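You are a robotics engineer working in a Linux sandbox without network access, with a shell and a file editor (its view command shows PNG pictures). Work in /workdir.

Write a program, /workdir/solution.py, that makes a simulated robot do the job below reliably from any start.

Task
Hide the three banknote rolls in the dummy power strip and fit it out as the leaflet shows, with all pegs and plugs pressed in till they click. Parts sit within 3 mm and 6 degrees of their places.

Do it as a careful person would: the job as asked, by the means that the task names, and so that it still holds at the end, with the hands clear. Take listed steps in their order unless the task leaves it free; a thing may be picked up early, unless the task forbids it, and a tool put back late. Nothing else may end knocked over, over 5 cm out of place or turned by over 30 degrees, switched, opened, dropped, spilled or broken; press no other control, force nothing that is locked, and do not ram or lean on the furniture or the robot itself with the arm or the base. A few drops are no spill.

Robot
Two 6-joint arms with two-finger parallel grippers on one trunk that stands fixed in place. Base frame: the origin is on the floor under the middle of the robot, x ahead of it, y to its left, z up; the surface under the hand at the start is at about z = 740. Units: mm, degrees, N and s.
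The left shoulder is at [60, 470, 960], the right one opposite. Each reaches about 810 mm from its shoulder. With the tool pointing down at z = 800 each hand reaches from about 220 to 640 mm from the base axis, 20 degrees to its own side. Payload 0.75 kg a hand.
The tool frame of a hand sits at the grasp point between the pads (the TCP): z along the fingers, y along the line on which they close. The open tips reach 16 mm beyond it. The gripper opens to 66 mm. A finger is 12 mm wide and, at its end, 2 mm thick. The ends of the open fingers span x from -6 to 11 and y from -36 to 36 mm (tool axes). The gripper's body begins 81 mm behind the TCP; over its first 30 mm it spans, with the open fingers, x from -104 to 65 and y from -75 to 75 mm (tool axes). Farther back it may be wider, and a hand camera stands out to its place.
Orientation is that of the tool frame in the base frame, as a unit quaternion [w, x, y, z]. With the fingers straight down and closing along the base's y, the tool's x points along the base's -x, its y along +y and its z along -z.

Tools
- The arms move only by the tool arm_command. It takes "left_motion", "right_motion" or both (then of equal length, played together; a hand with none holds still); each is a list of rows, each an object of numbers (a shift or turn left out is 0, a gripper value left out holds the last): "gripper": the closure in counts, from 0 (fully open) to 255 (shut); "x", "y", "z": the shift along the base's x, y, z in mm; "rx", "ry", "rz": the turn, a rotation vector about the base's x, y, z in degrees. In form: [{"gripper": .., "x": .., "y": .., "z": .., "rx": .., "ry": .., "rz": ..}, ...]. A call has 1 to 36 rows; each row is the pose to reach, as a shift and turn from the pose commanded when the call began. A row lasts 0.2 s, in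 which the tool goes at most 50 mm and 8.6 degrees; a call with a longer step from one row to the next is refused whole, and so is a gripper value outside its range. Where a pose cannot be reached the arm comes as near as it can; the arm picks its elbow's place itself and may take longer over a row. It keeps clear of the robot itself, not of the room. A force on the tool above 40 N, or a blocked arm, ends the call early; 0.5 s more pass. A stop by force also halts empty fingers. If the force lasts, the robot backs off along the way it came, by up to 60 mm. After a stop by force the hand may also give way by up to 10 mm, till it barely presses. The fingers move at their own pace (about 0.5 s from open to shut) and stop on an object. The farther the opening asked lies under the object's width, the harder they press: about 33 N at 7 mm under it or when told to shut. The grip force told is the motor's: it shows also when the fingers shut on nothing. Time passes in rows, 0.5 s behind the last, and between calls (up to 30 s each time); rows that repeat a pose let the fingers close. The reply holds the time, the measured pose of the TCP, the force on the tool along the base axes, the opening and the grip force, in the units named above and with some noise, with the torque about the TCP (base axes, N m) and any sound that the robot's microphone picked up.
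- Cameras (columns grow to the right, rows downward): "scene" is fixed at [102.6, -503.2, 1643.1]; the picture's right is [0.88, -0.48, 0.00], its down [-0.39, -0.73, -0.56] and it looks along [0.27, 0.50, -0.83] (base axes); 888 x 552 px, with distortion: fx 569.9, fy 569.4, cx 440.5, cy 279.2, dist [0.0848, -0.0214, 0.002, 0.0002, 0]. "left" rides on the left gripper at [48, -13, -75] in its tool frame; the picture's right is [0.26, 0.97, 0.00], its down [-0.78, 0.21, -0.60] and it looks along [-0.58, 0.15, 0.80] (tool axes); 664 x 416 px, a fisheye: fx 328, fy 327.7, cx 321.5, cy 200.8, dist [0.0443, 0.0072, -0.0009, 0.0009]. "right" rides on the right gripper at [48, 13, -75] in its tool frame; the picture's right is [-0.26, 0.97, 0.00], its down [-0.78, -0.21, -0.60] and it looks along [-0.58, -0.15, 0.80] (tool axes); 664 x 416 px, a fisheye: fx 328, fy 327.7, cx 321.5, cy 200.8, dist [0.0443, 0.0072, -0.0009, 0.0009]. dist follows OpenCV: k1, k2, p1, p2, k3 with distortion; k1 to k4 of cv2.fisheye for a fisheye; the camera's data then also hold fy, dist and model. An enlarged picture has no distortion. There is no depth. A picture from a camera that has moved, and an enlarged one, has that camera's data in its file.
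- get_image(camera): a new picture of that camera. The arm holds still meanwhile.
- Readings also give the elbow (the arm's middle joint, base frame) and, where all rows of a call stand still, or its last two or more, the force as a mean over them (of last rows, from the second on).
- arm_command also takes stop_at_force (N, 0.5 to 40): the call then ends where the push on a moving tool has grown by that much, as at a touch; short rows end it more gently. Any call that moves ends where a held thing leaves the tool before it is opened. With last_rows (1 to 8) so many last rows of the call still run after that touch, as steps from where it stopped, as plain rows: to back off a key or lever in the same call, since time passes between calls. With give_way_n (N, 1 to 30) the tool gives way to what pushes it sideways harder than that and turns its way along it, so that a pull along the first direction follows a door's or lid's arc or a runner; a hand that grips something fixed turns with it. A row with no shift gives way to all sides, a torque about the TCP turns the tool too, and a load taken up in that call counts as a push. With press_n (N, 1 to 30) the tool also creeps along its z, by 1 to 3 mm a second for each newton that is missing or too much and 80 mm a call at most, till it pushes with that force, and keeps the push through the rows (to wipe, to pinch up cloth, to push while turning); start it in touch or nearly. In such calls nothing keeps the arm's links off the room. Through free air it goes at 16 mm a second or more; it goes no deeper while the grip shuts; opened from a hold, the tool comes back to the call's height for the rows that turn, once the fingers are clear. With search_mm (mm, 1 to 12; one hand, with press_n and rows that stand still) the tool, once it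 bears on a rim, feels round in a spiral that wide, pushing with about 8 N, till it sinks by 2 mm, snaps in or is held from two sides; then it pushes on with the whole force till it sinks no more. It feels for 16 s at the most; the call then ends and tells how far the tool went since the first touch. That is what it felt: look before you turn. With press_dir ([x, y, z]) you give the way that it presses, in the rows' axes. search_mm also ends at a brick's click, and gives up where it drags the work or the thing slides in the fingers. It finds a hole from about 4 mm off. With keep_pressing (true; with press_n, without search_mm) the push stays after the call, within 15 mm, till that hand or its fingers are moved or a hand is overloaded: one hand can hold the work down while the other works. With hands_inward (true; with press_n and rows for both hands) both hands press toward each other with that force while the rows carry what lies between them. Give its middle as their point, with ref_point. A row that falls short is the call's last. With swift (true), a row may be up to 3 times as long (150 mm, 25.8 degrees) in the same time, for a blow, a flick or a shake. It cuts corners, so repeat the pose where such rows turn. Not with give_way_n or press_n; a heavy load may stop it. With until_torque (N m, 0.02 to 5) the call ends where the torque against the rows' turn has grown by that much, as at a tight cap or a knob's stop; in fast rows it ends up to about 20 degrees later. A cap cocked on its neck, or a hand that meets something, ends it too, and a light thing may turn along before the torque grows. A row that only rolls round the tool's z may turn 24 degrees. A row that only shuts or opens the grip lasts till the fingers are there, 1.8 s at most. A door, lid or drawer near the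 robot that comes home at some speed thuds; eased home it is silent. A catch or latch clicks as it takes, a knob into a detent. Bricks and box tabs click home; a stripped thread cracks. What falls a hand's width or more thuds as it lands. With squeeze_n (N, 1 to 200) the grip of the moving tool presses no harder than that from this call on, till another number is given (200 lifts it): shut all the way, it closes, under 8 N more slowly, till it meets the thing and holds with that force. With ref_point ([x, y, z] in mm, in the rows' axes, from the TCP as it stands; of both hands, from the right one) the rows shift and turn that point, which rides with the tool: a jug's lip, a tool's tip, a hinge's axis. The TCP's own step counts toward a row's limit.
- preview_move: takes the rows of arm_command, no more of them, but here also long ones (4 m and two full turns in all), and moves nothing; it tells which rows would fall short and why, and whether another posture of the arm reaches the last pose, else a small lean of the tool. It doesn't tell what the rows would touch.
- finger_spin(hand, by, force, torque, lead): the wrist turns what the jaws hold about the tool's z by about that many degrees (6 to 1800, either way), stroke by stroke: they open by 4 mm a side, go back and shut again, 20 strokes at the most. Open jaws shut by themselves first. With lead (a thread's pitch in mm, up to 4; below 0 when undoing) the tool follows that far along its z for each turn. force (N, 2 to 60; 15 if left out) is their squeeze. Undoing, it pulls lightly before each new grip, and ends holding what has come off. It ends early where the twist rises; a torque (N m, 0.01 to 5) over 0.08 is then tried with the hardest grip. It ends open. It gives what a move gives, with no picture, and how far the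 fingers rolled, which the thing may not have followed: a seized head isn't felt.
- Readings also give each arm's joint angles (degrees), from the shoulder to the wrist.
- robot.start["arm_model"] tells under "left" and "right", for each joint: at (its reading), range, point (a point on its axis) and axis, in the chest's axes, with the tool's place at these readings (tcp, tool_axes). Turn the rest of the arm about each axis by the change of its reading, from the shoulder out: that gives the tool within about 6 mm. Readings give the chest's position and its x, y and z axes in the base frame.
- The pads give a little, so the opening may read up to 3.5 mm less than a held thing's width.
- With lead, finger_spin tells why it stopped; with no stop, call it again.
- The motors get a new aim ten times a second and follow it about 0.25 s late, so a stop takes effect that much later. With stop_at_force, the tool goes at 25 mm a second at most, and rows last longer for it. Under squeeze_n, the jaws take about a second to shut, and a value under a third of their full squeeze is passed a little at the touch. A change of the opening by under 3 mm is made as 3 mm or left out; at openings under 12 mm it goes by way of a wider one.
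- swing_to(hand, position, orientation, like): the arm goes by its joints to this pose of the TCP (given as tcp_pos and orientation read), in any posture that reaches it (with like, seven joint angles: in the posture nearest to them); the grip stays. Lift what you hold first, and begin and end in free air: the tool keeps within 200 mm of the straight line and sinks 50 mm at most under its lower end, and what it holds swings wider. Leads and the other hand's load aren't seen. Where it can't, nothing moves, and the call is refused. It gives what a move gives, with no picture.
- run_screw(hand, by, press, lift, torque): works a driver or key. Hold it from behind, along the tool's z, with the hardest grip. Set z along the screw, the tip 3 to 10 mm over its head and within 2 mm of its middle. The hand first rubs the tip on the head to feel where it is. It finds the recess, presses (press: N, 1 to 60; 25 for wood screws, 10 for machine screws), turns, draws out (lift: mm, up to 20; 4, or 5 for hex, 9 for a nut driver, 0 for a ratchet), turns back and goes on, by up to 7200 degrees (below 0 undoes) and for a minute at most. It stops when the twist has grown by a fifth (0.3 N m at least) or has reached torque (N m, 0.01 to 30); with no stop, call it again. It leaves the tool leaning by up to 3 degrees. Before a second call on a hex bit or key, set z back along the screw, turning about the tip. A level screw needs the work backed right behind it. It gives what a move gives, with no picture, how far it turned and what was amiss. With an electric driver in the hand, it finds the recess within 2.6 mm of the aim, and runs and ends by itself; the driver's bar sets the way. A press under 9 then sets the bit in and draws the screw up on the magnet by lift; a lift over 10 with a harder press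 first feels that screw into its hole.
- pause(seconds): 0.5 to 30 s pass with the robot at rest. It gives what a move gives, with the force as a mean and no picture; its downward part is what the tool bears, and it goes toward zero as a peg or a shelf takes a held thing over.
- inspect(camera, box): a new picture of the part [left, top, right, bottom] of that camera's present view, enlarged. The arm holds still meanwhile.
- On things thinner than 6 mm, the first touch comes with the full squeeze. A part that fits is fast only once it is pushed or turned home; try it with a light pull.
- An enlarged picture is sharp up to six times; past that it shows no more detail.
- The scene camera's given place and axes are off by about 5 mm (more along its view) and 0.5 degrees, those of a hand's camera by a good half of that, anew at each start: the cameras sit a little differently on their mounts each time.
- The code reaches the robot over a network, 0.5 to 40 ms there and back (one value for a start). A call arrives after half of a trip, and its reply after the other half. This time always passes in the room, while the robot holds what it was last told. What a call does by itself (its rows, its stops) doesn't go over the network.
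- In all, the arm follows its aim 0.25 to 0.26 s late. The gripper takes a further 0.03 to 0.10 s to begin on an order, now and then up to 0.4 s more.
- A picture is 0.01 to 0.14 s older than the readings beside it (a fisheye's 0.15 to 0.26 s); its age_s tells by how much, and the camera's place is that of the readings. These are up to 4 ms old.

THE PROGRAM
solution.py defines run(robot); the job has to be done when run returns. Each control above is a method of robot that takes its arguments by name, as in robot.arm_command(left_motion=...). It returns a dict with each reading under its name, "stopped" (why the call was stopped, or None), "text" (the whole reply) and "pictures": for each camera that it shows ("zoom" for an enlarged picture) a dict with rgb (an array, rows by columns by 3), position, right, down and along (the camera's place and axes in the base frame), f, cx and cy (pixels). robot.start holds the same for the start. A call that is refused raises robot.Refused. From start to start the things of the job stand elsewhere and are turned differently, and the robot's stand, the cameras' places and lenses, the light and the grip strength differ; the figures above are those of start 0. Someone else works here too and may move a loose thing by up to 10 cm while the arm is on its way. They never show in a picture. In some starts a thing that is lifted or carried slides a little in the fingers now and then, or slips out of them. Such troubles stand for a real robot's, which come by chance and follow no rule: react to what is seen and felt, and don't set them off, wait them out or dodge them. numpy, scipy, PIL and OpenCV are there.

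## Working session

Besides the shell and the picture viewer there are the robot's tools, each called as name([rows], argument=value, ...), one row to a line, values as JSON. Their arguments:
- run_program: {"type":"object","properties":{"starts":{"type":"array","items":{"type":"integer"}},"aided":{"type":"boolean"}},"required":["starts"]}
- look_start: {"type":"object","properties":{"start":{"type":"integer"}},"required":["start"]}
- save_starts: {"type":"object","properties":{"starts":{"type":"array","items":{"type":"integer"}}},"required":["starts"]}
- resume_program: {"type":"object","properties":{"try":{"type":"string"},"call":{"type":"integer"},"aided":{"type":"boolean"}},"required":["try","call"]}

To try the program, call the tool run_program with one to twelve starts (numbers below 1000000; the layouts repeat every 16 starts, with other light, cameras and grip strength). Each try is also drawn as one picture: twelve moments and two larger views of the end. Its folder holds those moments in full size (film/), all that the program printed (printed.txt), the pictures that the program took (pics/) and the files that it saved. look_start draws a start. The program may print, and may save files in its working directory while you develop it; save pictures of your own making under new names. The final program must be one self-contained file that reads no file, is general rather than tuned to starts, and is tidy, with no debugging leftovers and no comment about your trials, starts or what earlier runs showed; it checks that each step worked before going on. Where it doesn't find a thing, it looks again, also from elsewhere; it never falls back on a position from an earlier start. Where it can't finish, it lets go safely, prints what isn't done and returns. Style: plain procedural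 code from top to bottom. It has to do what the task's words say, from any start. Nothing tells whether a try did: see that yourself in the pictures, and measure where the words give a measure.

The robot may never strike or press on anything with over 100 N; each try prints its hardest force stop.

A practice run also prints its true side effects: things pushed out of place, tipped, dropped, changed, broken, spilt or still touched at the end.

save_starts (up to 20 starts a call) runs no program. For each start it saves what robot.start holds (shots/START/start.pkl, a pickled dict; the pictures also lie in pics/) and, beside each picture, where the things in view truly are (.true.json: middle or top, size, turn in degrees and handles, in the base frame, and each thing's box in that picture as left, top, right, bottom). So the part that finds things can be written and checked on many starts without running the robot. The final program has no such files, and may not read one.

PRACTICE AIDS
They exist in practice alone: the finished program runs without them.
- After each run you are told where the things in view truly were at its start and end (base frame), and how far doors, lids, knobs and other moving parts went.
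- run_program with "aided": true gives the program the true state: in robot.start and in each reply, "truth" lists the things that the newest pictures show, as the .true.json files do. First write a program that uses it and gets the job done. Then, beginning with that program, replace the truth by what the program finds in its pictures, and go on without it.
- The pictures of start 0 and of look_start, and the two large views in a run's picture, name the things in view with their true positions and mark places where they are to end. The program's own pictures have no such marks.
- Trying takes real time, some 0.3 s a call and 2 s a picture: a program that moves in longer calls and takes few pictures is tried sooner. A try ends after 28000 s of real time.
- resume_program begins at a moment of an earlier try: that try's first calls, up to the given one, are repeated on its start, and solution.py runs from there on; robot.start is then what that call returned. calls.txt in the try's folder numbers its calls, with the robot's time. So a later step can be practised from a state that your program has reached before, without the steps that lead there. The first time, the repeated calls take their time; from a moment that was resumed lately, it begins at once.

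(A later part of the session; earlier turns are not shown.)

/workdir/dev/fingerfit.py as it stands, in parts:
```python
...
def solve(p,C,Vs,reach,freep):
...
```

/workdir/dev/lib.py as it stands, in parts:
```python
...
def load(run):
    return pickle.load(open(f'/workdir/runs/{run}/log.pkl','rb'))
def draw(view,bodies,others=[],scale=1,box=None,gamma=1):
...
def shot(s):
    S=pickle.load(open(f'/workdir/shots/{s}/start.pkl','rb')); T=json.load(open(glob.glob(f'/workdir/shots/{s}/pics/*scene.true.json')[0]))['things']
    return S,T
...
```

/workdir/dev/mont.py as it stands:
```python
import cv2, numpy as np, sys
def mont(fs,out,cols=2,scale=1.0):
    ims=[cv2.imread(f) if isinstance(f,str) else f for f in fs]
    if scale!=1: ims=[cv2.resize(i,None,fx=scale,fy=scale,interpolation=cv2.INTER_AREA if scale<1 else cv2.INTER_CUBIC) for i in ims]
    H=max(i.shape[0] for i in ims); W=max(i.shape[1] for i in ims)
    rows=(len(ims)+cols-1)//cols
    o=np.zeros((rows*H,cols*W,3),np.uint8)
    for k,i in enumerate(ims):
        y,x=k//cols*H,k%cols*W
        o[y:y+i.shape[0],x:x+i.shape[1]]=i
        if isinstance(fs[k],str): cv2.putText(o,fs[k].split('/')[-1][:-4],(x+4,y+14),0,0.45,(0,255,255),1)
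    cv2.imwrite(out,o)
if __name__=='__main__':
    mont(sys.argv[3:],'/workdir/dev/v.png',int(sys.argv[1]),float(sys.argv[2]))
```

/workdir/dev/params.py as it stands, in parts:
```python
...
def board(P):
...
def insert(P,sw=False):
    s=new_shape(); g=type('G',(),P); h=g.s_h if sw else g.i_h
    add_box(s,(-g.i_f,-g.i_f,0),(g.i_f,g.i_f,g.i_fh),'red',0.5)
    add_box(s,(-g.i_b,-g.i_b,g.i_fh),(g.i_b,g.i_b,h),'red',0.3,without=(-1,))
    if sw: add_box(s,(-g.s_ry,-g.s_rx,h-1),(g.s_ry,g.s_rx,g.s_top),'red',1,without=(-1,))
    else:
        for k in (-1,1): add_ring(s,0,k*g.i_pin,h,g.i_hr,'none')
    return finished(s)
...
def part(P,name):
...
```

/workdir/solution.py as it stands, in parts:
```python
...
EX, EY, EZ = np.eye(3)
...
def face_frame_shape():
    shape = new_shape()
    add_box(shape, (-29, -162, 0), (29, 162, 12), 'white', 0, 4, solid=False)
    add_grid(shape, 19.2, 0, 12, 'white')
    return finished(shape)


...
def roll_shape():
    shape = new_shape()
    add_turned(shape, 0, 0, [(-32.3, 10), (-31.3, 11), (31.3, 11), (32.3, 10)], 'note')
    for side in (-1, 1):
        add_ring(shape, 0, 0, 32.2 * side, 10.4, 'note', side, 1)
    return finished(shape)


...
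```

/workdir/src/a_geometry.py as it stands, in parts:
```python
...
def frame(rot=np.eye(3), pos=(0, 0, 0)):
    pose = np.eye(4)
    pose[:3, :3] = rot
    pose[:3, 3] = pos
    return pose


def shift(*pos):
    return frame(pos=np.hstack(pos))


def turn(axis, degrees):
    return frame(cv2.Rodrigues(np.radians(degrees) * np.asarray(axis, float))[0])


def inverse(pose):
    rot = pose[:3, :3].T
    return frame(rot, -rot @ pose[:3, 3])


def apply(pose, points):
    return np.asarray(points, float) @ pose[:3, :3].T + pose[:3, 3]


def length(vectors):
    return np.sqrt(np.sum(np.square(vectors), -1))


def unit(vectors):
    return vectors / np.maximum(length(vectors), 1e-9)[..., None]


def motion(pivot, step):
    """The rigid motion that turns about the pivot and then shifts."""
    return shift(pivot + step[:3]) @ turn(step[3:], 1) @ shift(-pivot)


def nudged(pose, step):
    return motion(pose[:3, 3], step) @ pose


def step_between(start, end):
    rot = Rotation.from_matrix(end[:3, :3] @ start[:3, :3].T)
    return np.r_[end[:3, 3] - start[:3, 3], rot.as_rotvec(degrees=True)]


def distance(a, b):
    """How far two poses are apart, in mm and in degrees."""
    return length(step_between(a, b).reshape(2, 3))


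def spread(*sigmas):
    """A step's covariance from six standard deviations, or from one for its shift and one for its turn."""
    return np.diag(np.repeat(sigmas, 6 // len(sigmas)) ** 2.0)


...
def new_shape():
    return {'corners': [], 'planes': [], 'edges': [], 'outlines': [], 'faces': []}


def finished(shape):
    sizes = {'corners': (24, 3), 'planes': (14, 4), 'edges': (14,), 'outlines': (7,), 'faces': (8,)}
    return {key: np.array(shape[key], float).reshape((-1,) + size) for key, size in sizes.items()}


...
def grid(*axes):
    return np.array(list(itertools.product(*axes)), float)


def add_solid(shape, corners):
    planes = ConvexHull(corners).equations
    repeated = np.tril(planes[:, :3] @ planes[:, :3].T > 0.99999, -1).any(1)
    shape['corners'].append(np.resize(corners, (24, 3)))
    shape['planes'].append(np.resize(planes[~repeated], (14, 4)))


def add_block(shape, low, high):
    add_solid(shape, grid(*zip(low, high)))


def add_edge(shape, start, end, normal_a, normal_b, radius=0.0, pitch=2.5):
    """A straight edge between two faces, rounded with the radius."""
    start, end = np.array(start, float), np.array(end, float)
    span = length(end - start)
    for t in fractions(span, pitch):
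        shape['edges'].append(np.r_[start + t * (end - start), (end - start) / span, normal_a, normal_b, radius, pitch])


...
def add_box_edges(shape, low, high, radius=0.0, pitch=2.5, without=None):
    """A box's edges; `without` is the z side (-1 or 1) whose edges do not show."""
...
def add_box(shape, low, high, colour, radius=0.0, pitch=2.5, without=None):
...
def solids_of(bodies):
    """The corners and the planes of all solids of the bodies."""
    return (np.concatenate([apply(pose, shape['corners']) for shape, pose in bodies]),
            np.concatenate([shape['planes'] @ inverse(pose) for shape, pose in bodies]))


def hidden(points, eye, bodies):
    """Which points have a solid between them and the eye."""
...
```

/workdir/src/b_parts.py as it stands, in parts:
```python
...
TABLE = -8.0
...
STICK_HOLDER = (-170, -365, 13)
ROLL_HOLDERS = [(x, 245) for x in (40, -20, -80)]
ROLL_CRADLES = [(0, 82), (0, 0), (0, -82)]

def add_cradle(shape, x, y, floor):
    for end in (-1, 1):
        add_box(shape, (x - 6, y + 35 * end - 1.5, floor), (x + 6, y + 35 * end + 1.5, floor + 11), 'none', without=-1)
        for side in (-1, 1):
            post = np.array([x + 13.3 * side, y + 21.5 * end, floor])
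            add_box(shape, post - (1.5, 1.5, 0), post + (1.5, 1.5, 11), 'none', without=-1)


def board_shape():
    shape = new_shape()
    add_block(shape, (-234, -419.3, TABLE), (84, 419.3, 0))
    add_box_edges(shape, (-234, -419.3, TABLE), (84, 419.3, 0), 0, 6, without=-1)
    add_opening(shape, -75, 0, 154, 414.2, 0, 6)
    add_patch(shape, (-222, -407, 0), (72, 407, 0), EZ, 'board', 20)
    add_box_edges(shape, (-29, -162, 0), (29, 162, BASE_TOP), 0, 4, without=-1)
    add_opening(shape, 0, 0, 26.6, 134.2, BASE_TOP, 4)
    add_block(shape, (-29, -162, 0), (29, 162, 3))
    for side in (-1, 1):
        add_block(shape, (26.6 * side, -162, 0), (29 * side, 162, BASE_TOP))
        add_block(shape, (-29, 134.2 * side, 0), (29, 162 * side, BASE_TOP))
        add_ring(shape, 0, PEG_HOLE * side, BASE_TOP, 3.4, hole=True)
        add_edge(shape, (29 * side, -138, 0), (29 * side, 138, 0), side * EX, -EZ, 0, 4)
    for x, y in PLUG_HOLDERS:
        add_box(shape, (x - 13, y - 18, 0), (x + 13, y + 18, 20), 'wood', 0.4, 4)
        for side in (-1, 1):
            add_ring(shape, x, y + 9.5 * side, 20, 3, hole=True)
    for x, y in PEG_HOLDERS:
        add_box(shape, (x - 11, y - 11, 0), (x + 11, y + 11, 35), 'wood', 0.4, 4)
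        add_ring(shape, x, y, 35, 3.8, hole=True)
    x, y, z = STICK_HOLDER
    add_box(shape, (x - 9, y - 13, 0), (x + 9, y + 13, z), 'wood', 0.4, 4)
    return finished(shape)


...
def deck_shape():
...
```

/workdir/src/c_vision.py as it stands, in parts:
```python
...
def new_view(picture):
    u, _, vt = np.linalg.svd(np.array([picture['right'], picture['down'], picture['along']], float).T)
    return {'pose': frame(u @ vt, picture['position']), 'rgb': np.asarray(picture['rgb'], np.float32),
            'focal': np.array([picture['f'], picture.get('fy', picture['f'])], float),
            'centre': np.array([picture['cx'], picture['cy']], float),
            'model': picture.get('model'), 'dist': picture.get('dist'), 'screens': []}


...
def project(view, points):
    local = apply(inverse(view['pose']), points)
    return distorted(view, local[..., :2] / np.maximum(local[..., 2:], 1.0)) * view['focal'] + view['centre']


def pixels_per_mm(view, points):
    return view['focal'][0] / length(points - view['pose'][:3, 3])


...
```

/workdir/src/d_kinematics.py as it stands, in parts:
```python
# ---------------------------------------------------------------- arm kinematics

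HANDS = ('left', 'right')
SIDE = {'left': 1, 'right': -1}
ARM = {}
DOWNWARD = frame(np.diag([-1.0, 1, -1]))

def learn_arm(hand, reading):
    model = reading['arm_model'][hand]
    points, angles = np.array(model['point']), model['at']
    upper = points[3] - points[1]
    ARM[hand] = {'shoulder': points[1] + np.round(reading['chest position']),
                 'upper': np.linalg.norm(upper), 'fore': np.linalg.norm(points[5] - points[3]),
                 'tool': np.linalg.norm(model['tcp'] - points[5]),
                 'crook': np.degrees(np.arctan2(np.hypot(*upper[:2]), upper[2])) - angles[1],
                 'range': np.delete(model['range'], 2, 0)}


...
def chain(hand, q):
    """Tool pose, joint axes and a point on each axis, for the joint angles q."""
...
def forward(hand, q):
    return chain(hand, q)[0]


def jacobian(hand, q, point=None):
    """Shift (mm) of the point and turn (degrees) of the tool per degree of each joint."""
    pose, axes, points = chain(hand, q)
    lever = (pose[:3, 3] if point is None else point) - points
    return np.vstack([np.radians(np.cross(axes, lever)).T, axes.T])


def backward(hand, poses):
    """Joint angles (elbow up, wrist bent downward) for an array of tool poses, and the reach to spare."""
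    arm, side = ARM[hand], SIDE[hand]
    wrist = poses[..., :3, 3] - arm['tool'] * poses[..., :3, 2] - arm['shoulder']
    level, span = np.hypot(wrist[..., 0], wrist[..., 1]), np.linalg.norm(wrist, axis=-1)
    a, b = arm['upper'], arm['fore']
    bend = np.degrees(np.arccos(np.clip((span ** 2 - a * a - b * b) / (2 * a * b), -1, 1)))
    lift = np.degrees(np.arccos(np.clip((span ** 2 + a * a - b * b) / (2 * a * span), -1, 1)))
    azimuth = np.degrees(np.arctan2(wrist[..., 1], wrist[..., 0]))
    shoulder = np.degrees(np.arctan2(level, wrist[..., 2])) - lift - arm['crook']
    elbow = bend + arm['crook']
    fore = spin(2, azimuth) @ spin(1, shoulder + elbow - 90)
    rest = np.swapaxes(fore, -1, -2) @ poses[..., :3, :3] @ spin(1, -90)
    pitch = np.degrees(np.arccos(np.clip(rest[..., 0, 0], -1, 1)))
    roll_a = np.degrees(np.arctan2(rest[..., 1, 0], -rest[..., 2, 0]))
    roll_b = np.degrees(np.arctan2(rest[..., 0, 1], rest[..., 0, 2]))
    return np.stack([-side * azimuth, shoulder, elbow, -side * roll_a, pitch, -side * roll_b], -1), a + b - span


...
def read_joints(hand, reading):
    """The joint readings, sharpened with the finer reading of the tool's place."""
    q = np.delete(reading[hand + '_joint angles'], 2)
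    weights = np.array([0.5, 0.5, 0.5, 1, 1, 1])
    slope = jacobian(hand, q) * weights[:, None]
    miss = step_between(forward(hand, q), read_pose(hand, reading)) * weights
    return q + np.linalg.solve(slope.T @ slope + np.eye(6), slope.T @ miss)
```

View /workdir/dev/v.png

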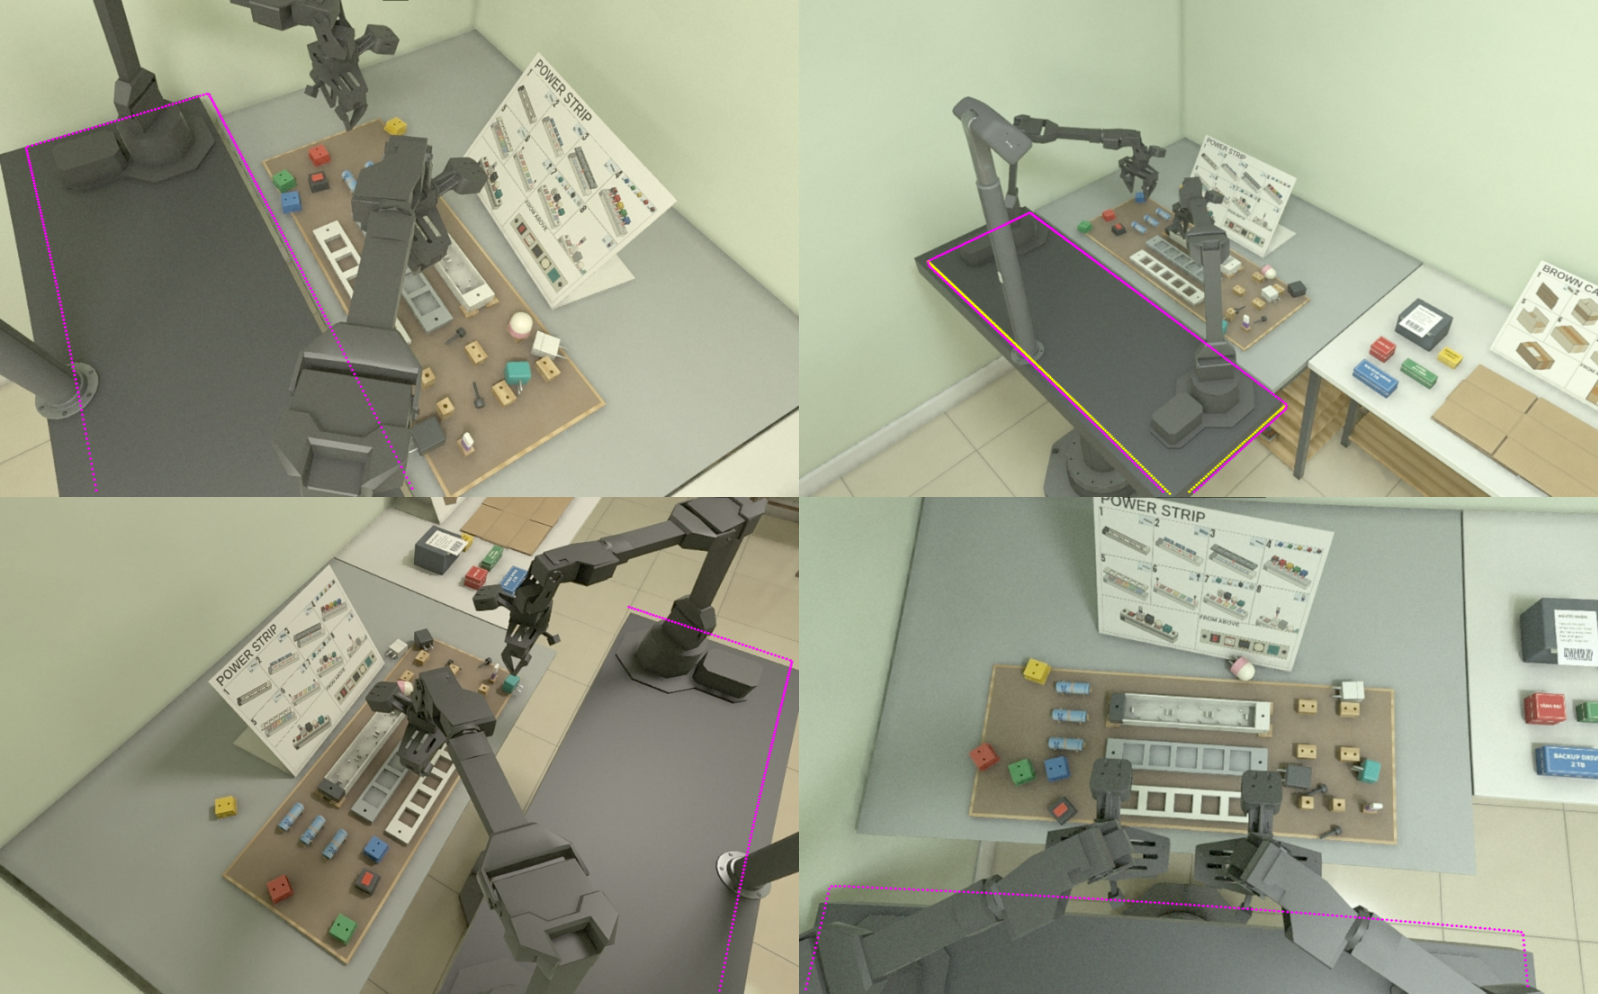

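```bash
cd /workdir; python3 - <<'E'
s=open('src/d_kinematics.py').read()
s=s.replace("# ---------------------------------------------------------------- arm kinematics","\n\n# ---------------------------------------------------------------- arm kinematics")
s=s.replace("np.linalg.norm(upper)","length(upper)").replace("np.linalg.norm(points[5] - points[3])","length(points[5] - points[3])").replace("np.linalg.norm(model['tcp'] - points[5])","length(model['tcp'] - points[5])").replace("np.linalg.norm(wrist, axis=-1)","length(wrist)")
s=s.replace("""'crook': np.degrees(np.arctan2(np.hypot(*upper[:2]), upper[2])) - angles[1],
                 'range': np.delete(model['range'], 2, 0)}""","""'crook': np.degrees(np.arctan2(np.hypot(*upper[:2]), upper[2])) - angles[1]}""")
s=s.replace("def learn_arm(","def learn_links(")
open('src/d_kinematics.py','w').write(s)
s=open('src/b_parts.py').read()
s=s.replace('''def add_cradle(shape, x, y, floor):
    for end in (-1, 1):
        add_box(shape, (x - 6, y + 35 * end - 1.5, floor), (x + 6, y + 35 * end + 1.5, floor + 11), 'none', without=-1)
        for side in (-1, 1):
            post = np.array([x + 13.3 * side, y + 21.5 * end, floor])
            add_box(shape, post - (1.5, 1.5, 0), post + (1.5, 1.5, 11), 'none', without=-1)
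''','''def add_cradle(shape, x, y, floor):
    for end in (-1, 1):
        add_block(shape, (x - 6, y + 33.5 * end, floor), (x + 6, y + 36 * end, floor + 11))
        for side in (-1, 1):
            add_block(shape, (x + 12 * side, y + 20 * end, floor), (x + 15 * side, y + 23 * end, floor + 11))
''')
s=s.replace('''    x, y, z = STICK_HOLDER
''','''    for (x, y), floor in zip(ROLL_HOLDERS + ROLL_CRADLES, (0, 0, 0, 3, 3, 3)):
        add_cradle(shape, x, y, floor)
    x, y, z = STICK_HOLDER
''')
s+='''

def leaflet_shape():
    shape = new_shape()
    add_block(shape, (0, -210, 0), (3, 210, 297))
    add_box_edges(shape, (0, -210, 0), (3, 210, 297), 0, 8)
    return finished(shape)


def block_shape(*blocks):
    shape = new_shape()
    for low, high in blocks:
        add_block(shape, low, high)
    return finished(shape)


def finger_shape(side):
    """A finger in the tool's frame, with its inner face at y = 0."""
    sections = [(16, -0.8, 9.4, 0, 2.5), (-10, -11, 15, 2, 16.5), (-40, -22, 23, 5, 27), (-66, -26, 26, 5, 28)]
    shape = new_shape()
    for pair in zip(sections, sections[1:]):
        add_solid(shape, np.vstack([grid((x0, x1), (side * y0, side * y1), [z]) for z, x0, x1, y0, y1 in pair]))
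    return finished(shape)


def finger_lines(width):
    """The edges of the fingers that their own camera sees as outlines."""
    shape, back = new_shape(), np.array([0.6, 0, -0.8])
    for side in (-1, 1):
        for start, end, outward in (((8.3, 0, 16), (0.4, 0, 16), (0, -1, 0)), ((9.7, 3.3, 14), (14.7, 12.6, -10), (1, 1, 0)),
                                    ((-1.3, 0.2, 14), (-16.8, 4.5, -29), (0, -1, 0))):
            start, end = (np.add(point, (0, width / 2, 0)) * (1, side, 1) for point in (start, end))
            sight = unit(start - (48, 0, -75))
            normal = unit(np.cross(end - start, sight))
            normal *= np.sign(normal @ np.multiply(outward, (1, side, 1)))
            add_edge(shape, start, end, unit(normal - sight), unit(normal + sight), 0, 1.5)
    return finished(shape)


BOARD = (board_shape(), frame())
LEAFLET = leaflet_shape()
STAND = block_shape(((-240, -595, 790), (174, 595, 835)), ((-260, -70, 835), (-110, 70, 1600)))
WALL = block_shape(((-800, 630, TABLE), (500, 700, 900)))
FINGERS = {side: finger_shape(side) for side in (-1, 1)}
PALM = block_shape(((-38, -75, -104), (31, 75, -66)), ((-114, -36, -133), (-30, 36, -93)),
                   ((-30, -30, -225), (30, 30, -104)))
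LENS = block_shape(((31, -25, -112), (67, 25, -69)))
LINK = block_shape(((-30, -32, -40), (330, 32, 40)))
'''
s=s.replace("shape, back = new_shape(), np.array([0.6, 0, -0.8])","shape = new_shape()")
open('src/b_parts.py','w').write(s)
E
cat > src/e_arms.py <<'E'


# ---------------------------------------------------------------- where the hands truly are
# The readings err by the stand's place, by joint offsets, by the joints' flex under gravity and by a small
# local rest. A Kalman filter learns these errors from every picture of a hand's camera.

ROBOT = {}
PLACE, OFFSETS, FLEX, LOCAL = (slice(k, k + 6) for k in range(0, 24, 6))
ERROR_SIGMAS = np.array([8, 8, 6, 0.5, 0.5, 0.6] + [1.3] * 6 + [0, 1, 1.2, 2, 3, 2] + [1, 1, 1, 0.3, 0.3, 0.3])


def levers(hand, q):
    """The lever of the hand's weight about each joint, as a share of a link's length."""
    pose, axes, points = chain(hand, q)
    return -np.cross(axes, apply(pose, (0, 0, -110)) - points)[:, 2] / 300


def stand_pose(hand):
    return motion(np.zeros(3), ARM[hand]['error'][PLACE]) @ ROBOT['stand']


def bent(hand, q):
    error = ARM[hand]['error']
    return q + error[OFFSETS] + error[FLEX] * levers(hand, q)


def tool_pose(hand, q=None):
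    """The true pose of the tool in the board's frame, for the joint readings q or else the present ones."""
    q = ARM[hand]['joints'] if q is None else q
    return nudged(stand_pose(hand) @ forward(hand, bent(hand, q)), ARM[hand]['error'][LOCAL])


def joints_for(hand, pose):
    true = backward(hand, inverse(stand_pose(hand)) @ nudged(pose, -ARM[hand]['error'][LOCAL]))[0]
    q = true
    for _ in range(3):
        q = q + true - bent(hand, q)
    return q


def carried(lever):
    """How a step about one point reads about another point, which lies the lever away from it."""
    return np.block([[np.eye(3), np.radians(np.cross(np.eye(3), lever)).T], [np.zeros((3, 3)), np.eye(3)]])


def error_slopes(hand, point):
    """The tool's step about the point per unit of each error."""
    q = ARM[hand]['joints']
    joints = jacobian(hand, bent(hand, q), apply(inverse(stand_pose(hand)), point))
    return np.hstack([carried(point), joints, joints * levers(hand, q), carried(point - tool_pose(hand)[:3, 3])])


def add_doubt(hand, which, mm, degrees):
    ARM[hand]['doubt'][which, which] += spread(mm, degrees)


def take_readings(reply):
    for hand in HANDS:
        arm, q = ARM[hand], read_joints(hand, reply)
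        keep = np.ones(24)
        keep[LOCAL] = np.exp(-length(q - arm['joints']) / 40)
        arm['error'] = arm['error'] * keep
        arm['doubt'] = arm['doubt'] * np.outer(keep, keep) + np.diag((1 - keep ** 2) * ERROR_SIGMAS ** 2)
        arm['joints'], arm['width'] = q, reply[hand + '_grip_width']


def learn_arms(start):
    for hand in HANDS:
        learn_links(hand, start)
        q = read_joints(hand, start)
        ARM[hand].update(joints=q, aim=q + sag(hand, q), error=np.zeros(24), doubt=np.diag(ERROR_SIGMAS ** 2), load=None,
                         camera=inverse(forward(hand, q)) @ new_view(start['pictures'][hand])['pose'],
                         width=start[hand + '_grip_width'])


def gripper_bodies(pose, width):
    return [(PALM, pose)] + [(FINGERS[side], pose @ shift(0, side * width / 2, 0)) for side in (-1, 1)]


def link_bodies(hand, q):
    _, axes, points = chain(hand, bent(hand, q))
    bodies = [(LENS, tool_pose(hand, q))]
    for start, end in ((points[1], points[2]), (points[2], points[3])):
        along = unit(end - start)
        bodies.append((LINK, stand_pose(hand) @ frame(np.c_[along, axes[1], np.cross(along, axes[1])], start)))
    return bodies


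def robot_bodies(camera):
    """What of the robot can stand in the way of that camera."""
    bodies = [(STAND, ROBOT['stand'])]
    for hand in HANDS:
        bodies += gripper_bodies(tool_pose(hand), ARM[hand]['width'])[camera == hand:]
        bodies += link_bodies(hand, ARM[hand]['joints']) if camera != hand else []
    return bodies


# ---------------------------------------------------------------- moving the arms
# A joint stays put until its aim leads it by more than its friction, so each aim is set that much ahead.

FRICTION = np.array([0.22, 0.92, 0.48, 0.18, 0.3, 0.28])
SAG = np.array([0, -0.75, -0.3, 0, 0, 0])
ROW_KEYS = ('x', 'y', 'z', 'rx', 'ry', 'rz')


def sag(hand, q):
    return SAG * levers(hand, q)


def lead(hand):
    """By how much each joint's aim is ahead of it."""
    arm = ARM[hand]
    return arm['aim'] - arm['joints'] - sag(hand, arm['joints'])


def closure(width):
    """The gripper's counts for an opening."""
    return int(round(np.interp(width, [0, 5.9, 18.9, 35, 50, 66], [255, 230, 180, 120, 60, 0])))


def command(poses, width=None, **options):
    """Send each hand its list of aims, given as poses in the robot's base frame. Returns the last reply."""
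    for first in range(0, len(next(iter(poses.values()))), 36):
        for hand, path in poses.items():
            start = forward(hand, ARM[hand]['aim'])
            rows = [dict(zip(ROW_KEYS, step_between(start, pose).round(3).tolist())) for pose in path[first:first + 36]]
            if width is not None:
                rows[0]['gripper'] = closure(width)
            options[hand + '_motion'] = rows
            ARM[hand]['aim'] = backward(hand, path[first:first + 36][-1])[0]
        reply = ROBOT['api'].arm_command(**options)
        take_readings(reply)
        if reply['stopped']:
            for hand in poses:
                ARM[hand]['aim'] = ARM[hand]['joints']
            break
    return reply


def follow(paths, width=None, pace=1.0, free=True):
    """Take each hand through its joint waypoints. Returns whether they ran to the end."""
    aims, ways, before = {}, {}, {hand: ARM[hand]['joints'] for hand in paths}
    for hand, path in paths.items():
        q, ahead, aims[hand] = before[hand], lead(hand).clip(-FRICTION, FRICTION), [ARM[hand]['aim']]
        for goal in path:
            ahead = np.where(np.abs(goal - q) > 0.03, np.sign(goal - q) * FRICTION, ahead)
            aims[hand] += [p + sag(hand, p) + ahead for p in np.linspace(q, goal, 2 + int(length(goal - q) / 8))]
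            q = goal
        ways[hand] = ahead
    spans = {}
    for hand, path in aims.items():
        poses = [forward(hand, aim) for aim in path]
        spans[hand] = np.cumsum([0] + [1e-6 + max(*distance(a, b) / (40, 7), np.abs(p - q).max() / 7)
                                       for a, b, p, q in zip(poses, poses[1:], path, path[1:])])
    longest = max(span[-1] for span in spans.values()) / pace
    speeds = np.minimum(1, 0.2 * np.minimum(2 * np.arange(1, 4 + int(longest + 1)), np.arange(3 + int(longest + 1), 0, -1)))
    shares = np.r_[np.cumsum(speeds) / speeds.sum(), 1, 1]
    reply = command({hand: [forward(hand, np.array([np.interp(share * spans[hand][-1], spans[hand], column)
                                                    for column in np.transpose(aims[hand])])) for share in shares]
                     for hand in paths}, width)
    if free and not reply['stopped']:
        for hand in paths:
            q = ARM[hand]['joints']
            surely = (q - before[hand]) * np.sign(ways[hand]) > 1.5
            ARM[hand]['aim'] = q + sag(hand, q) + np.where(surely, ways[hand], lead(hand).clip(-FRICTION, FRICTION))
    return not reply['stopped']


def straight(goals, **options):
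    """Move each tool on a straight line to its goal."""
    steps = {hand: step_between(tool_pose(hand), goal) for hand, goal in goals.items()}
    count = 1 + int(max(length(step) for step in steps.values()) / 15)
    return follow({hand: [joints_for(hand, nudged(tool_pose(hand), step * k / count)) for k in range(1, count + 1)]
                   for hand, step in steps.items()}, **options)


def set_width(hands, width, **options):
    return command({hand: [forward(hand, ARM[hand]['aim'])] * 4 for hand in hands}, width, **options)
E
cat > src/f_look.py <<'E'


# ---------------------------------------------------------------- looking
# A part is a dict of its shape, its pose (None while it is lost) and the covariance of that pose.

PARTS = {}


def body(part):
    return part['shape'], part['pose']


def placed_parts(*but):
    """The parts that lie somewhere known."""
    but = but + tuple(ARM[hand]['load'] for hand in HANDS)
    return [part for part in PARTS.values() if part['pose'] is not None and not any(part is other for other in but)]


def is_sharp(part):
    return np.trace(part['doubt'][:3, :3]) < 1.5


def screens_for(*parts):
    """Everything that may hide these parts."""
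    return [BOARD] + [body(other) for other in PARTS.values()
                      if other['pose'] is not None and not any(other is part for part in parts)]


def tempered(information, mm=0.15, degrees=0.1):
    """The information, limited by how true the shapes are."""
    return information @ np.linalg.inv(np.eye(6) + spread(mm, degrees) @ information)


def narrowed(covariance, information):
    return covariance @ np.linalg.inv(np.eye(6) + information @ covariance)


def place_view(hand, view):
    view['pose'], view['screens'] = tool_pose(hand) @ ARM[hand]['camera'], robot_bodies(hand)
    if ARM[hand]['load'] is not None and len(holders(ARM[hand]['load'])) == 1:
        ARM[hand]['load']['pose'] = tool_pose(hand) @ ARM[hand]['grip']
    return view


def holders(part):
    return [hand for hand in HANDS if ARM[hand]['load'] is part]


def hand_view(hand):
    return place_view(hand, new_view(ROBOT['api'].get_image(camera=hand)['pictures'][hand]))


def hand_doubt(hand, point):
    slopes = error_slopes(hand, point)
    return slopes @ ARM[hand]['doubt'] @ slopes.T


def correct_hand(hand, pivot, step, information, covariance):
    """Take the hand's share of a fitted step; the covariance is that of the hand and the fitted bodies together."""
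    arm = ARM[hand]
    gain = arm['doubt'] @ error_slopes(hand, pivot).T
    weights = np.linalg.solve(covariance + 1e-9 * np.eye(6), step)
    pose = inverse(motion(pivot, hand_doubt(hand, pivot) @ weights)) @ tool_pose(hand)
    arm['error'] = arm['error'] - gain @ weights
    arm['error'][LOCAL] += step_between(tool_pose(hand), pose)
    arm['doubt'] = arm['doubt'] - gain @ information @ np.linalg.inv(np.eye(6) + covariance @ information) @ gain.T


def take_bearings(hand, view, *but):
    """Correct the hand's pose by the board and the well known parts in the view. Returns the share that matched."""
    known = [part for part in placed_parts(*but) if is_sharp(part)]
    bodies, pivot, best = [BOARD] + [body(part) for part in known], tool_pose(hand)[:3, 3], None
    for mm, degrees in ((0, 0), (4, 1)):
        covariance = hand_doubt(hand, pivot) + spread(mm, degrees)
        step, information, count, share = fit([view], bodies, screens_for(*known)[1:], pivot, covariance)
        if best is None or share > best[0] + 0.15:
            best = share, step, information, covariance, mm, degrees
        if share > 0.55 or count < 60:
            break
    share, step, information, covariance, mm, degrees = best
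    if share > 0.35 and count > 25:
        add_doubt(hand, LOCAL, mm, degrees)
        correct_hand(hand, pivot, step, tempered(information), covariance)
        place_view(hand, view)
    return share


def look(hand, *but):
    view = hand_view(hand)
    take_bearings(hand, view, *but)
    return view


def calibrate_camera(hand, views):
    """Find how the camera sits on the hand from pictures of its open fingers."""
    arm = ARM[hand]
    views = [dict(view, pose=arm['camera'], screens=[]) for view in views]
    pivot = arm['camera'][:3, 3]
    step, _, _, share = fit(views, [(finger_lines(arm['width']), frame())], [], pivot, spread(2.5, 0.3))
    if share > 0.4:
        arm['camera'] = inverse(motion(pivot, step)) @ arm['camera']
    return share


def scene_view(points=None, margin=40):
    """A picture of the scene camera, enlarged round the points if there are any."""
    whole = ROBOT['scene']
    if points is None:
        view = new_view(ROBOT['api'].get_image(camera='scene')['pictures']['scene'])
    else:
        pixels, size = project(whole, points), np.array(whole['rgb'].shape[1::-1])
        border = margin * pixels_per_mm(whole, points).max()
        low = np.clip(pixels.min(0) - border, 0, size - 30)
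        box = np.r_[low, np.clip(pixels.max(0) + border, low + 30, size)].astype(int).tolist()
        view = new_view(ROBOT['api'].inspect(camera='scene', box=box)['pictures']['zoom'])
    view['pose'], view['screens'] = ROBOT['scene fix'] @ view['pose'], robot_bodies('scene')
    return view


def settle_scene(views, bodies, covariance):
    """Correct the scene camera's pose in the board's frame. Returns the share of edges that matched."""
    screens = [body(part) for part in PARTS.values() if part['pose'] is not None and not is_sharp(part)]
    step, _, _, share = fit(views, bodies, screens, np.zeros(3), covariance)
    if share > 0.4:
        fix = inverse(motion(np.zeros(3), step))
        ROBOT['scene fix'] = fix @ ROBOT['scene fix']
        for view in views + [ROBOT['scene']] * all(view is not ROBOT['scene'] for view in views):
            view['pose'] = fix @ view['pose']
    return share


def level_stand():
    """Place the robot's base frame by the scene camera, whose own tilt is told by the level board."""
    fix, eye = ROBOT['scene fix'], ROBOT['scene']['pose'][:3, 3]
    ROBOT['stand'] = motion(eye, np.r_[0, 0, 0, step_between(fix, frame())[3:5], 0]) @ fix


def find_leaflet(view):
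    guess, best = shift(135, 10, TABLE) @ turn(EY, 32), (0.0, None)
    for _ in range(4):
        step, _, _, share = fit([view], [(LEAFLET, guess)], [], guess[:3, 3], spread(22, 45, 1.5, 0.3, 2.5, 4))
        best = max(best, (share, nudged(guess, step)), key=lambda pair: pair[0])
        if best[0] > 0.75:
            break
    ROBOT['leaflet'] = best[1] if best[0] > 0.45 else shift(100, 10, TABLE) @ turn(EY, 28)
    return best[0]
E
cat > src/g_space.py <<'E'


# ---------------------------------------------------------------- free space

CELL = 2.0
MAP_CORNER = np.array([-800.0, -760.0])
MAP_SIZE = (620, 740)


def map_cells(points):
    cell = ((points[..., :2] - MAP_CORNER) / CELL).astype(np.int32)
    return cell[..., 0].clip(0, MAP_SIZE[0] - 1), cell[..., 1].clip(0, MAP_SIZE[1] - 1)


def draw_heights(heights, bodies):
    for corners, planes in zip(*solids_of(bodies)):
        cell = np.stack(map_cells(corners), 1)
        low, high = cell.min(0), cell.max(0) + 1
        mask = cv2.fillConvexPoly(np.zeros(high - low, np.uint8), cv2.convexHull(np.ascontiguousarray((cell - low)[:, ::-1])), 1)
        x, y = (MAP_CORNER[k] + CELL * (np.arange(low[k], high[k]) + 0.5) for k in (0, 1))
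        top = np.full(mask.shape, corners[:, 2].max())
        for a, b, c, d in planes[planes[:, 2] > 0.3]:
            top = np.minimum(top, -(a * x[:, None] + b * y + d) / c)
        patch = heights[low[0]:high[0], low[1]:high[1]]
        patch[:] = np.where(mask > 0, np.maximum(patch, top), patch)
    return heights


def height_map(*but):
    """The height of everything but these parts and the held ones."""
    if 'heights' not in ROBOT:
        room = [BOARD, (LEAFLET, ROBOT['leaflet']), (STAND, ROBOT['stand']), (WALL, frame())]
        ROBOT['heights'] = draw_heights(np.full(MAP_SIZE, TABLE, np.float32), room)
    bodies = [body(part) for part in placed_parts(*but)]
    return draw_heights(ROBOT['heights'].copy(), bodies) if bodies else ROBOT['heights'].copy()


def widened(heights, mm):
    size = 2 * int(round(mm / CELL)) + 1
    return cv2.dilate(heights, cv2.getStructuringElement(cv2.MORPH_ELLIPSE, (size, size)))


def skin(shape, pitch, margin=0.0):
    """Points on the surface of a shape whose solids have eight corners each, blown up by the margin."""
    points = []
    for corners in shape['corners'][:, :8]:
        corners = (corners + margin * np.sign(corners - corners.mean(0))).reshape(2, 2, 2, 3)
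        counts = [2 + int(length(np.diff(corners, axis=k)).max() / pitch) for k in range(3)]
        shares = grid(*[np.linspace(0, 1, count) for count in counts])
        weights = np.stack([1 - shares, shares], -1)[np.any(shares % 1 == 0, 1)]
        points.append(np.einsum('ni,nj,nk,ijkl->nl', weights[:, 0], weights[:, 1], weights[:, 2], corners))
    return np.vstack(points)


FINGER_SKIN = np.vstack([skin({'corners': FINGERS[1]['corners'][:1]}, 5.5), skin({'corners': FINGERS[1]['corners'][1:]}, 14, 1.5)])
PALM_SKIN = np.vstack([skin(PALM, 28, 6), skin(LENS, 22, 6)])


def gripper_points(width):
    finger = FINGER_SKIN + (0, width / 2, 0)
    return np.vstack([finger, finger * (1, -1, 1), PALM_SKIN])


def headroom(heights, poses, points):
    """For each pose, the least height of the points above the map."""
    moved = points.astype(np.float32) @ np.swapaxes(poses[..., :3, :3], -1, -2).astype(np.float32)
    moved += poses[..., None, :3, 3].astype(np.float32)
    return np.min(moved[..., 2] - heights[map_cells(moved)], -1)


def strain(hand, poses):
    """How awkward each tool pose is for the arm; infinite where it is out of reach."""
    q, spare = backward(hand, inverse(stand_pose(hand)) @ poses)
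    margins = np.stack([q[..., 0] + 45, 95 - q[..., 0], q[..., 1] + 30, 68 - q[..., 1], 168 - q[..., 2], 165 - np.abs(q[..., 3]),
                        q[..., 4] - 14, 120 - q[..., 4], 165 - np.abs(q[..., 5]), spare - 7], -1)
    cost = np.sum(np.square(np.clip(1 - margins / 25, 0, 1)), -1) * 0.4 + np.abs(q[..., 3]) / 600 + np.abs(q[..., 5]) / 900
    return np.where(margins.min(-1) > 0, cost, np.inf)


def hand_points(hand):
    """Points of the gripper and of what it holds, in the tool's frame."""
    arm = ARM[hand]
    held = [] if arm['load'] is None else [apply(arm['grip'], arm['load']['shape']['corners'].reshape(-1, 3))]
    return np.vstack([gripper_points(arm['width'])] + held)


def raised(hand, pose, height):
    """Joint angles for the pose lifted by the height, drawn in toward the shoulder where the reach ends."""
    pose = shift(0, 0, height) @ pose
    for _ in range(20):
        if backward(hand, inverse(stand_pose(hand)) @ pose)[1] > 5:
            break
        pose = shift(4 * unit((apply(stand_pose(hand), ARM[hand]['shoulder']) - pose[:3, 3]) * (1, 1, 0))) @ pose
    return joints_for(hand, pose)


def route(hand, goal):
    """Joint waypoints to the goal, as low as the things on the way allow."""
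    heights, points, start = widened(height_map(), 8), hand_points(hand), tool_pose(hand)
    best = None
    for level, homeward in itertools.product((0, 45, 70, 100, 140, 190, 250), (0, 0.4)):
        path = [raised(hand, pose, max(0, level - pose[2, 3])) for pose in (start, goal)]
        path.insert(1, (1 - homeward) * np.mean(path, 0) + homeward * HOME)
        count = 3 + int(length(path[2] - path[0]) / 5)
        poses = np.array([tool_pose(hand, q) for a, b in zip(path, path[1:]) for q in np.linspace(a, b, count)])
        away = np.minimum(length(poses[:, :2, 3] - start[:2, 3]), length(poses[:, :2, 3] - goal[:2, 3]))
        slack = np.min(headroom(heights, poses, points) - np.minimum(22, 4 + away / 2))
        if best is None or slack > best[0]:
            best = slack, level, path
        if slack > 0:
            break
    _, level, path = best
    rise, fall = ([raised(hand, pose, height) for height in np.arange(0, level - pose[2, 3], 25)] for pose in (start, goal))
    return rise[1:] + path + fall[::-1]


def travel(hand, goal, **options):
    return follow({hand: route(hand, goal)}, **options)


HOME = np.array([25.0, -5, 95, 0, 80, 0])


def park(hands, points=None):
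    """Put the hands aside, where they hide the least of the points from the scene camera."""
    points = grid(np.arange(-230, 130, 30), np.arange(-450, 451, 30), [15]) if points is None else points
    for hand in hands:
        choices = [np.array([waist, shoulder, elbow, 0, 175 - shoulder - elbow, 0.0])
                   for waist in (-12, 10, 35, 60, 80) for shoulder, elbow in ((-22, 125), (-22, 100), (-15, 78))]
        costs = []
        for q in choices:
            pose = tool_pose(hand, q)
            bodies = gripper_bodies(pose, 66) + link_bodies(hand, q)
            clear = headroom(widened(ROBOT['heights'], 30), pose, gripper_points(66)) > 50
            aside = SIDE[hand] * apply(inverse(ROBOT['stand']), pose[:3, 3])[1] > 170
            costs.append(np.mean(hidden(points, ROBOT['scene']['pose'][:3, 3], bodies)) + 2 - clear - 1.0 * aside)
        travel(hand, tool_pose(hand, choices[np.argmin(costs)]))


def viewpoint(hand, point, gap=75, yaws=range(-180, 180, 15), tilts=range(0, 66, 6)):
    """A free pose from which the hand's camera looks down at the point, and its cost."""
    poses = np.array([shift(point) @ turn(EZ, yaw) @ turn(EY, -tilt) @ DOWNWARD @ turn(EZ, 180) @ shift(12, 0, -far)
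                      for yaw in yaws for tilt in tilts for far in (gap, gap + 50, gap + 110)])
    cameras = poses[:, :3, :3] @ ARM[hand]['camera'][:3, 3] + poses[:, :3, 3]
    costs = strain(hand, poses) + 3 * (1 - unit(cameras - point)[:, 2]) + length(cameras - point) / 200
    costs[headroom(widened(height_map(), 14), poses, gripper_points(66)) < 22] = np.inf
    return poses[np.argmin(costs)], costs.min()
E
cat > dev/t.py <<'E'
from lib import *
ims=[]
for s in range(16):
    S,T=shot(s); t=time.time()
    ROBOT.clear(); learn_arms(S)
    v=new_view(S['pictures']['scene']); ROBOT['scene']=v; ROBOT['scene fix']=ROBOT['stand']=shift(-528,-50,-748); v['pose']=ROBOT['scene fix']@v['pose']
    B=[BOARD,(deck_shape(),shift(-93,0,0))]
    a=settle_scene([v],B,spread(60,60,6,.6,.6,1.5)); level_stand(); v['screens']=robot_bodies('scene'); b=settle_scene([v],B,spread(2,.3)); level_stand()
    c=find_leaflet(v)
    dk=np.array([t for t in T if t['name']=='socket deck'][0]['centre']); o=dk+[93,0,-8]
    cal=[]
    for h in HANDS:
        c0=ARM[h]['camera'].copy(); cal.append(calibrate_camera(h,[new_view(S['pictures'][h])])); cal.append(step_between(c0,ARM[h]['camera'])[:3])
    print(s,'%.2f %.2f %.2f'%(a,b,c),o,apply(ROBOT['stand'],o),step_between(frame(),ROBOT['leaflet']).round(0),np.hstack(cal).round(1),'%.1f'%(time.time()-t))
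    ims.append(draw(v,[(LEAFLET,ROBOT['leaflet'])]))
mont(ims,'v.png',4,.45)
print(forward('left',HOME)); print(len(gripper_points(30)))
E
cd dev; python3 t.py
```

```text
0 0.59 0.79 0.97 [478.   0. 748.] [ 9.68 -6.77  2.3 ] [158. -16.  -7.   3.  30.  -6.] [ 1.   2.1  1.   2.3  1.  -1.6 -3.5  0.5] 0.7
1 0.68 0.84 0.84 [528.  50. 748.] [10.01 -1.42 -2.59] [141.  15.  -6.  -0.  34.   1.] [ 1.   1.1  2.5  6.1  1.  -3.5 -1.9  7.5] 0.6
2 0.82 0.84 0.80 [478. 100. 748.] [ 2.45  3.9  -6.28] [135.  32.  -4.   1.  30.  -4.] [ 1.  -0.3 -1.4 -1.   1.  -1.9  0.3  1. ] 0.7
3 0.71 0.80 0.97 [578.   0. 748.] [ 5.86 -3.8   3.84] [134.  43.  -7.   0.  32.  -1.] [ 1.   4.7 -2.7  3.9  1.  -3.7 -3.5  3.6] 0.5
4 0.88 0.88 0.87 [578.   0. 748.] [-2.68  8.45  0.66] [159. -41.  -8.  -0.  30.   2.] [ 1.  -4.  -0.2 -1.8  1.   4.   3.  -3.5] 0.6
5 0.64 0.75 0.82 [528.  50. 748.] [-6.5   0.25  7.32] [129.  43.  -8.  -1.  32.   3.] [ 1.   4.1  2.9 -2.   1.  -2.8 -1.2  4.9] 0.4
6 0.69 0.86 0.92 [528.  50. 748.] [10.75 -6.35 -4.33] [127.  57.  -7.   1.  30.  -1.] [ 1.  -0.4  2.3 -1.4  1.  -1.3  0.7 -3. ] 0.4
7 0.86 0.87 0.91 [528.  50. 748.] [-7.63  3.61 -3.47] [137.  78.  -8.  -1.  30.   3.] [ 1.   2.3 -0.2  1.1  1.   1.7  0.6 -1.4] 0.6
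8 0.58 0.82 0.94 [528.  50. 748.] [-5.31 -8.98  9.69] [155.  34.  -6.  -1.  30.   6.] [ 1.   4.   0.4 -0.9  0.9  2.5  2.  -1.6] 0.6
9 0.67 0.84 0.92 [578. 100. 748.] [ 5.53 -0.31  7.87] [110. -56.  -5.  -1.  32.   2.] [ 1.  -2.1  0.6  0.6  1.   1.9 -2.3 -2.7] 0.6
10 0.87 0.88 0.84 [578.   0. 748.] [  2.78   0.32 -10.91] [144.  -1.  -8.   3.  32.  -8.] [ 0.8  4.4  2.6 -1.2  1.  -3.4  1.5  0.9] 0.6
11 0.65 0.81 0.94 [528.  50. 748.] [-8.33  6.97 -9.81] [147. -63.  -6.  -1.  32.   4.] [ 1.   3.5  2.5  0.8  1.  -3.1  1.  -1.7] 0.5
12 0.85 0.87 0.94 [478.   0. 748.] [-4.7   5.84 -4.26] [165.  19.  -9.  -3.  30.  10.] [ 1.  -2.5  3.2  4.9  1.   4.8  4.  -3.4] 0.6
13 0.71 0.84 0.86 [528.   0. 748.] [13.89 -6.82 -9.72] [145. -46.  -9.   1.  32.  -5.] [ 1.   0.8  1.4  0.4  1.   4.6 -0.  -5.7] 0.6
14 0.81 0.89 0.87 [578.   0. 748.] [ 2.47 -2.85 -6.17] [138.  61.  -9.   1.  33.  -3.] [ 1.   0.3  1.3 -4.2  1.   5.8 -0.2 -5. ] 0.7
15 0.72 0.93 1.00 [528.  50. 748.] [ 0.83 -2.1   7.12] [124.  19.  -6.  -1.  29.   3.] [ 0.7 -3.1  4.3  2.5  1.  -1.7 -0.4  0.9] 0.5
[[  -0.89    0.42    0.16  393.36]
 [   0.42    0.91   -0.07  314.55]
 [  -0.17    0.     -0.98 1067.38]
 [   0.      0.      0.      1.  ]]
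748
```

```bash
cd /workdir; df -h . | tail -1; nproc; python3 - <<'E'
s=open('src/g_space.py').read()
s=s.replace("tilts=range(0, 66, 6)):","tilts=range(-48, 49, 8)):").replace(" @ DOWNWARD @ turn(EZ, 180) @ shift(12, 0, -far)"," @ DOWNWARD @ shift(12, 0, -far)")
open('src/g_space.py','w').write(s)
E
cat > dev/tap.py <<'E'


import pickle, copy
TRACE = []
OUT = open('log.txt', 'w')


def say(*a):
    with np.printoptions(suppress=True, precision=2, linewidth=200):
        print(*[round(float(x), 2) if isinstance(x, (float, np.floating)) else x for x in a], file=OUT, flush=True)


def packed(view):
    d = {k: v for k, v in view.items() if k not in ('rgb', 'distances', 'screens', 'colours')}
    d['png'] = cv2.imencode('.png', view['rgb'].astype(np.uint8))[1]
    return d


def snapshot(tag, view=None, **more):
    arms = {h: {k: (v['name'] if k == 'load' and v is not None else copy.deepcopy(v)) for k, v in ARM[h].items()} for h in HANDS}
    parts = {n: {k: copy.deepcopy(p.get(k)) for k in ('pose', 'doubt')} for n, p in PARTS.items()}
    TRACE.append(dict(tag=tag, view=None if view is None else packed(view), arms=arms, parts=parts,
                      robot={k: ROBOT[k].copy() for k in ('stand', 'scene fix', 'leaflet') if k in ROBOT}, **more))
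    with open('trace.pkl', 'ab') as f:
        pickle.dump(TRACE.pop(), f)
E
cat > dev/e2.py <<'E'
def run(robot):
    S = robot.start; T = S['truth']; ROBOT['api'] = robot; learn_arms(S)
    v = new_view(S['pictures']['scene']); ROBOT['scene'] = v
    ROBOT['scene fix'] = ROBOT['stand'] = shift(-528, -50, -748); v['pose'] = ROBOT['scene fix'] @ v['pose']
    B = [BOARD, (deck_shape(), shift(-93, 0, 0))]
    settle_scene([v], B, spread(60, 60, 6, .6, .6, 1.5)); level_stand(); v['screens'] = robot_bodies('scene')
    settle_scene([v], B, spread(2, .3)); level_stand(); find_leaflet(v); height_map()
    first = {h: new_view(S['pictures'][h]) for h in HANDS}
    park(HANDS)
    for h in HANDS: say('calib', calibrate_camera(h, [first[h], hand_view(h)]))
    v = scene_view(); say('scene', settle_scene([v], B, spread(2, .3))); snapshot('scene', v, truth=T)
    for xs, ys in (((-250, 200), (170, 450)), ((-250, 200), (-450, -160)), ((-230, 60), (-170, 170)),
                   ((-250, -30), (170, 450)), ((-30, 200), (170, 450)), ((-250, -30), (-450, -160)), ((-30, 200), (-450, -160))):
        snapshot('tile', scene_view(grid(xs, ys, (0, 30)), 10))
    o = np.array([t for t in T if t['name'] == 'socket deck'][0]['centre']) + [93, 0, -8]
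    PARTS['deck'] = dict(name='deck', shape=B[1][0], pose=B[1][1], doubt=spread(.3, .1))
    todo = []
    for i, t in enumerate(T):
        c = t['centre'] - o
        if 'deck' in t['name']: continue
        if 'frame' in t['name']: PARTS['frame'] = dict(name='frame', shape=face_frame_shape(), pose=shift(c - [0, 0, 6]) @ turn(EZ, t['yaw'] + 90), doubt=spread(2, 1)); continue
        if 'roll' in t['name']: PARTS[i] = dict(name=i, shape=roll_shape(), pose=shift(c) @ turn(EX, 90), doubt=spread(2, 1)); continue
        r = 8 if 'peg' in t['name'] else 14
        PARTS[i] = dict(name=i, shape=block_shape(((-r, -r, -c[2]), (r, r, t['foot_top_z'][1] - 748 - c[2]))), pose=shift(c), doubt=spread(5, 5))
        todo.append((t['name'], c))
    todo += [('roll', np.array([-20, 245, 11.])), ('stick', np.array([-170, -365, 40.])), ('base+', np.array([0, 100, 20.])), ('base-', np.array([0, -100, 20.])),
             ('deck+', np.array([-120, 100, 15.])), ('deck-', np.array([-120, -100, 15.]))]
    for h in HANDS:
        for name, c in sorted([t for t in todo if t[1][1] * SIDE[h] > 0], key=lambda t: t[1][0]):
            for k in range(2):
                pose, cost = viewpoint(h, c) if k == 0 else viewpoint(h, c, 45, yaws=[RANDOM.uniform(-180, 180) for _ in range(8)], tilts=[-20, -10, 20, 30])
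                if cost > 20: say('no viewpoint', name); continue
                q = joints_for(h, pose); q0 = ARM[h]['joints']
                ok = travel(h, pose); miss = ARM[h]['joints'] - q; way = np.sign(lead(h))
                before = tool_pose(h); sd = np.sqrt(np.diag(hand_doubt(h, before[:3, 3])))
                t0 = time.process_time(); v = hand_view(h); share = take_bearings(h, v)
                say(h, name, ok, 'miss', miss * way, 'share', share, 'innov', step_between(before, tool_pose(h)), 'sd', sd, time.process_time() - t0)
                snapshot(name, v, hand=h, centre=c, miss=miss, way=way, moved=ARM[h]['joints'] - q0, innov=step_between(before, tool_pose(h)), sd=sd, share=share, k=k)
        say('error', ARM[h]['error'])
        park([h])
E
cat >> dev/lib.py <<'E'
def trace(run):
    out=[]
    with open(glob.glob(f'/workdir/runs/{run}/trace.pkl')[0],'rb') as f:
        while True:
            try: out.append(pickle.load(f))
            except EOFError: return out
def unpack(r):
    for h in HANDS: ARM[h]=dict(r['arms'][h],load=None)
    ROBOT.update(r['robot']); ROBOT.pop('heights',None)
    v=dict(r['view']); v['rgb']=cv2.imdecode(v.pop('png'),1).astype(np.float32); v['screens']=robot_bodies(r.get('hand') or 'scene')
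    return v
E
cat src/[a-g]*.py dev/tap.py dev/e2.py > solution.py
```

```text
/dev/vda        252G  2.2G   79G   3% /
2
```

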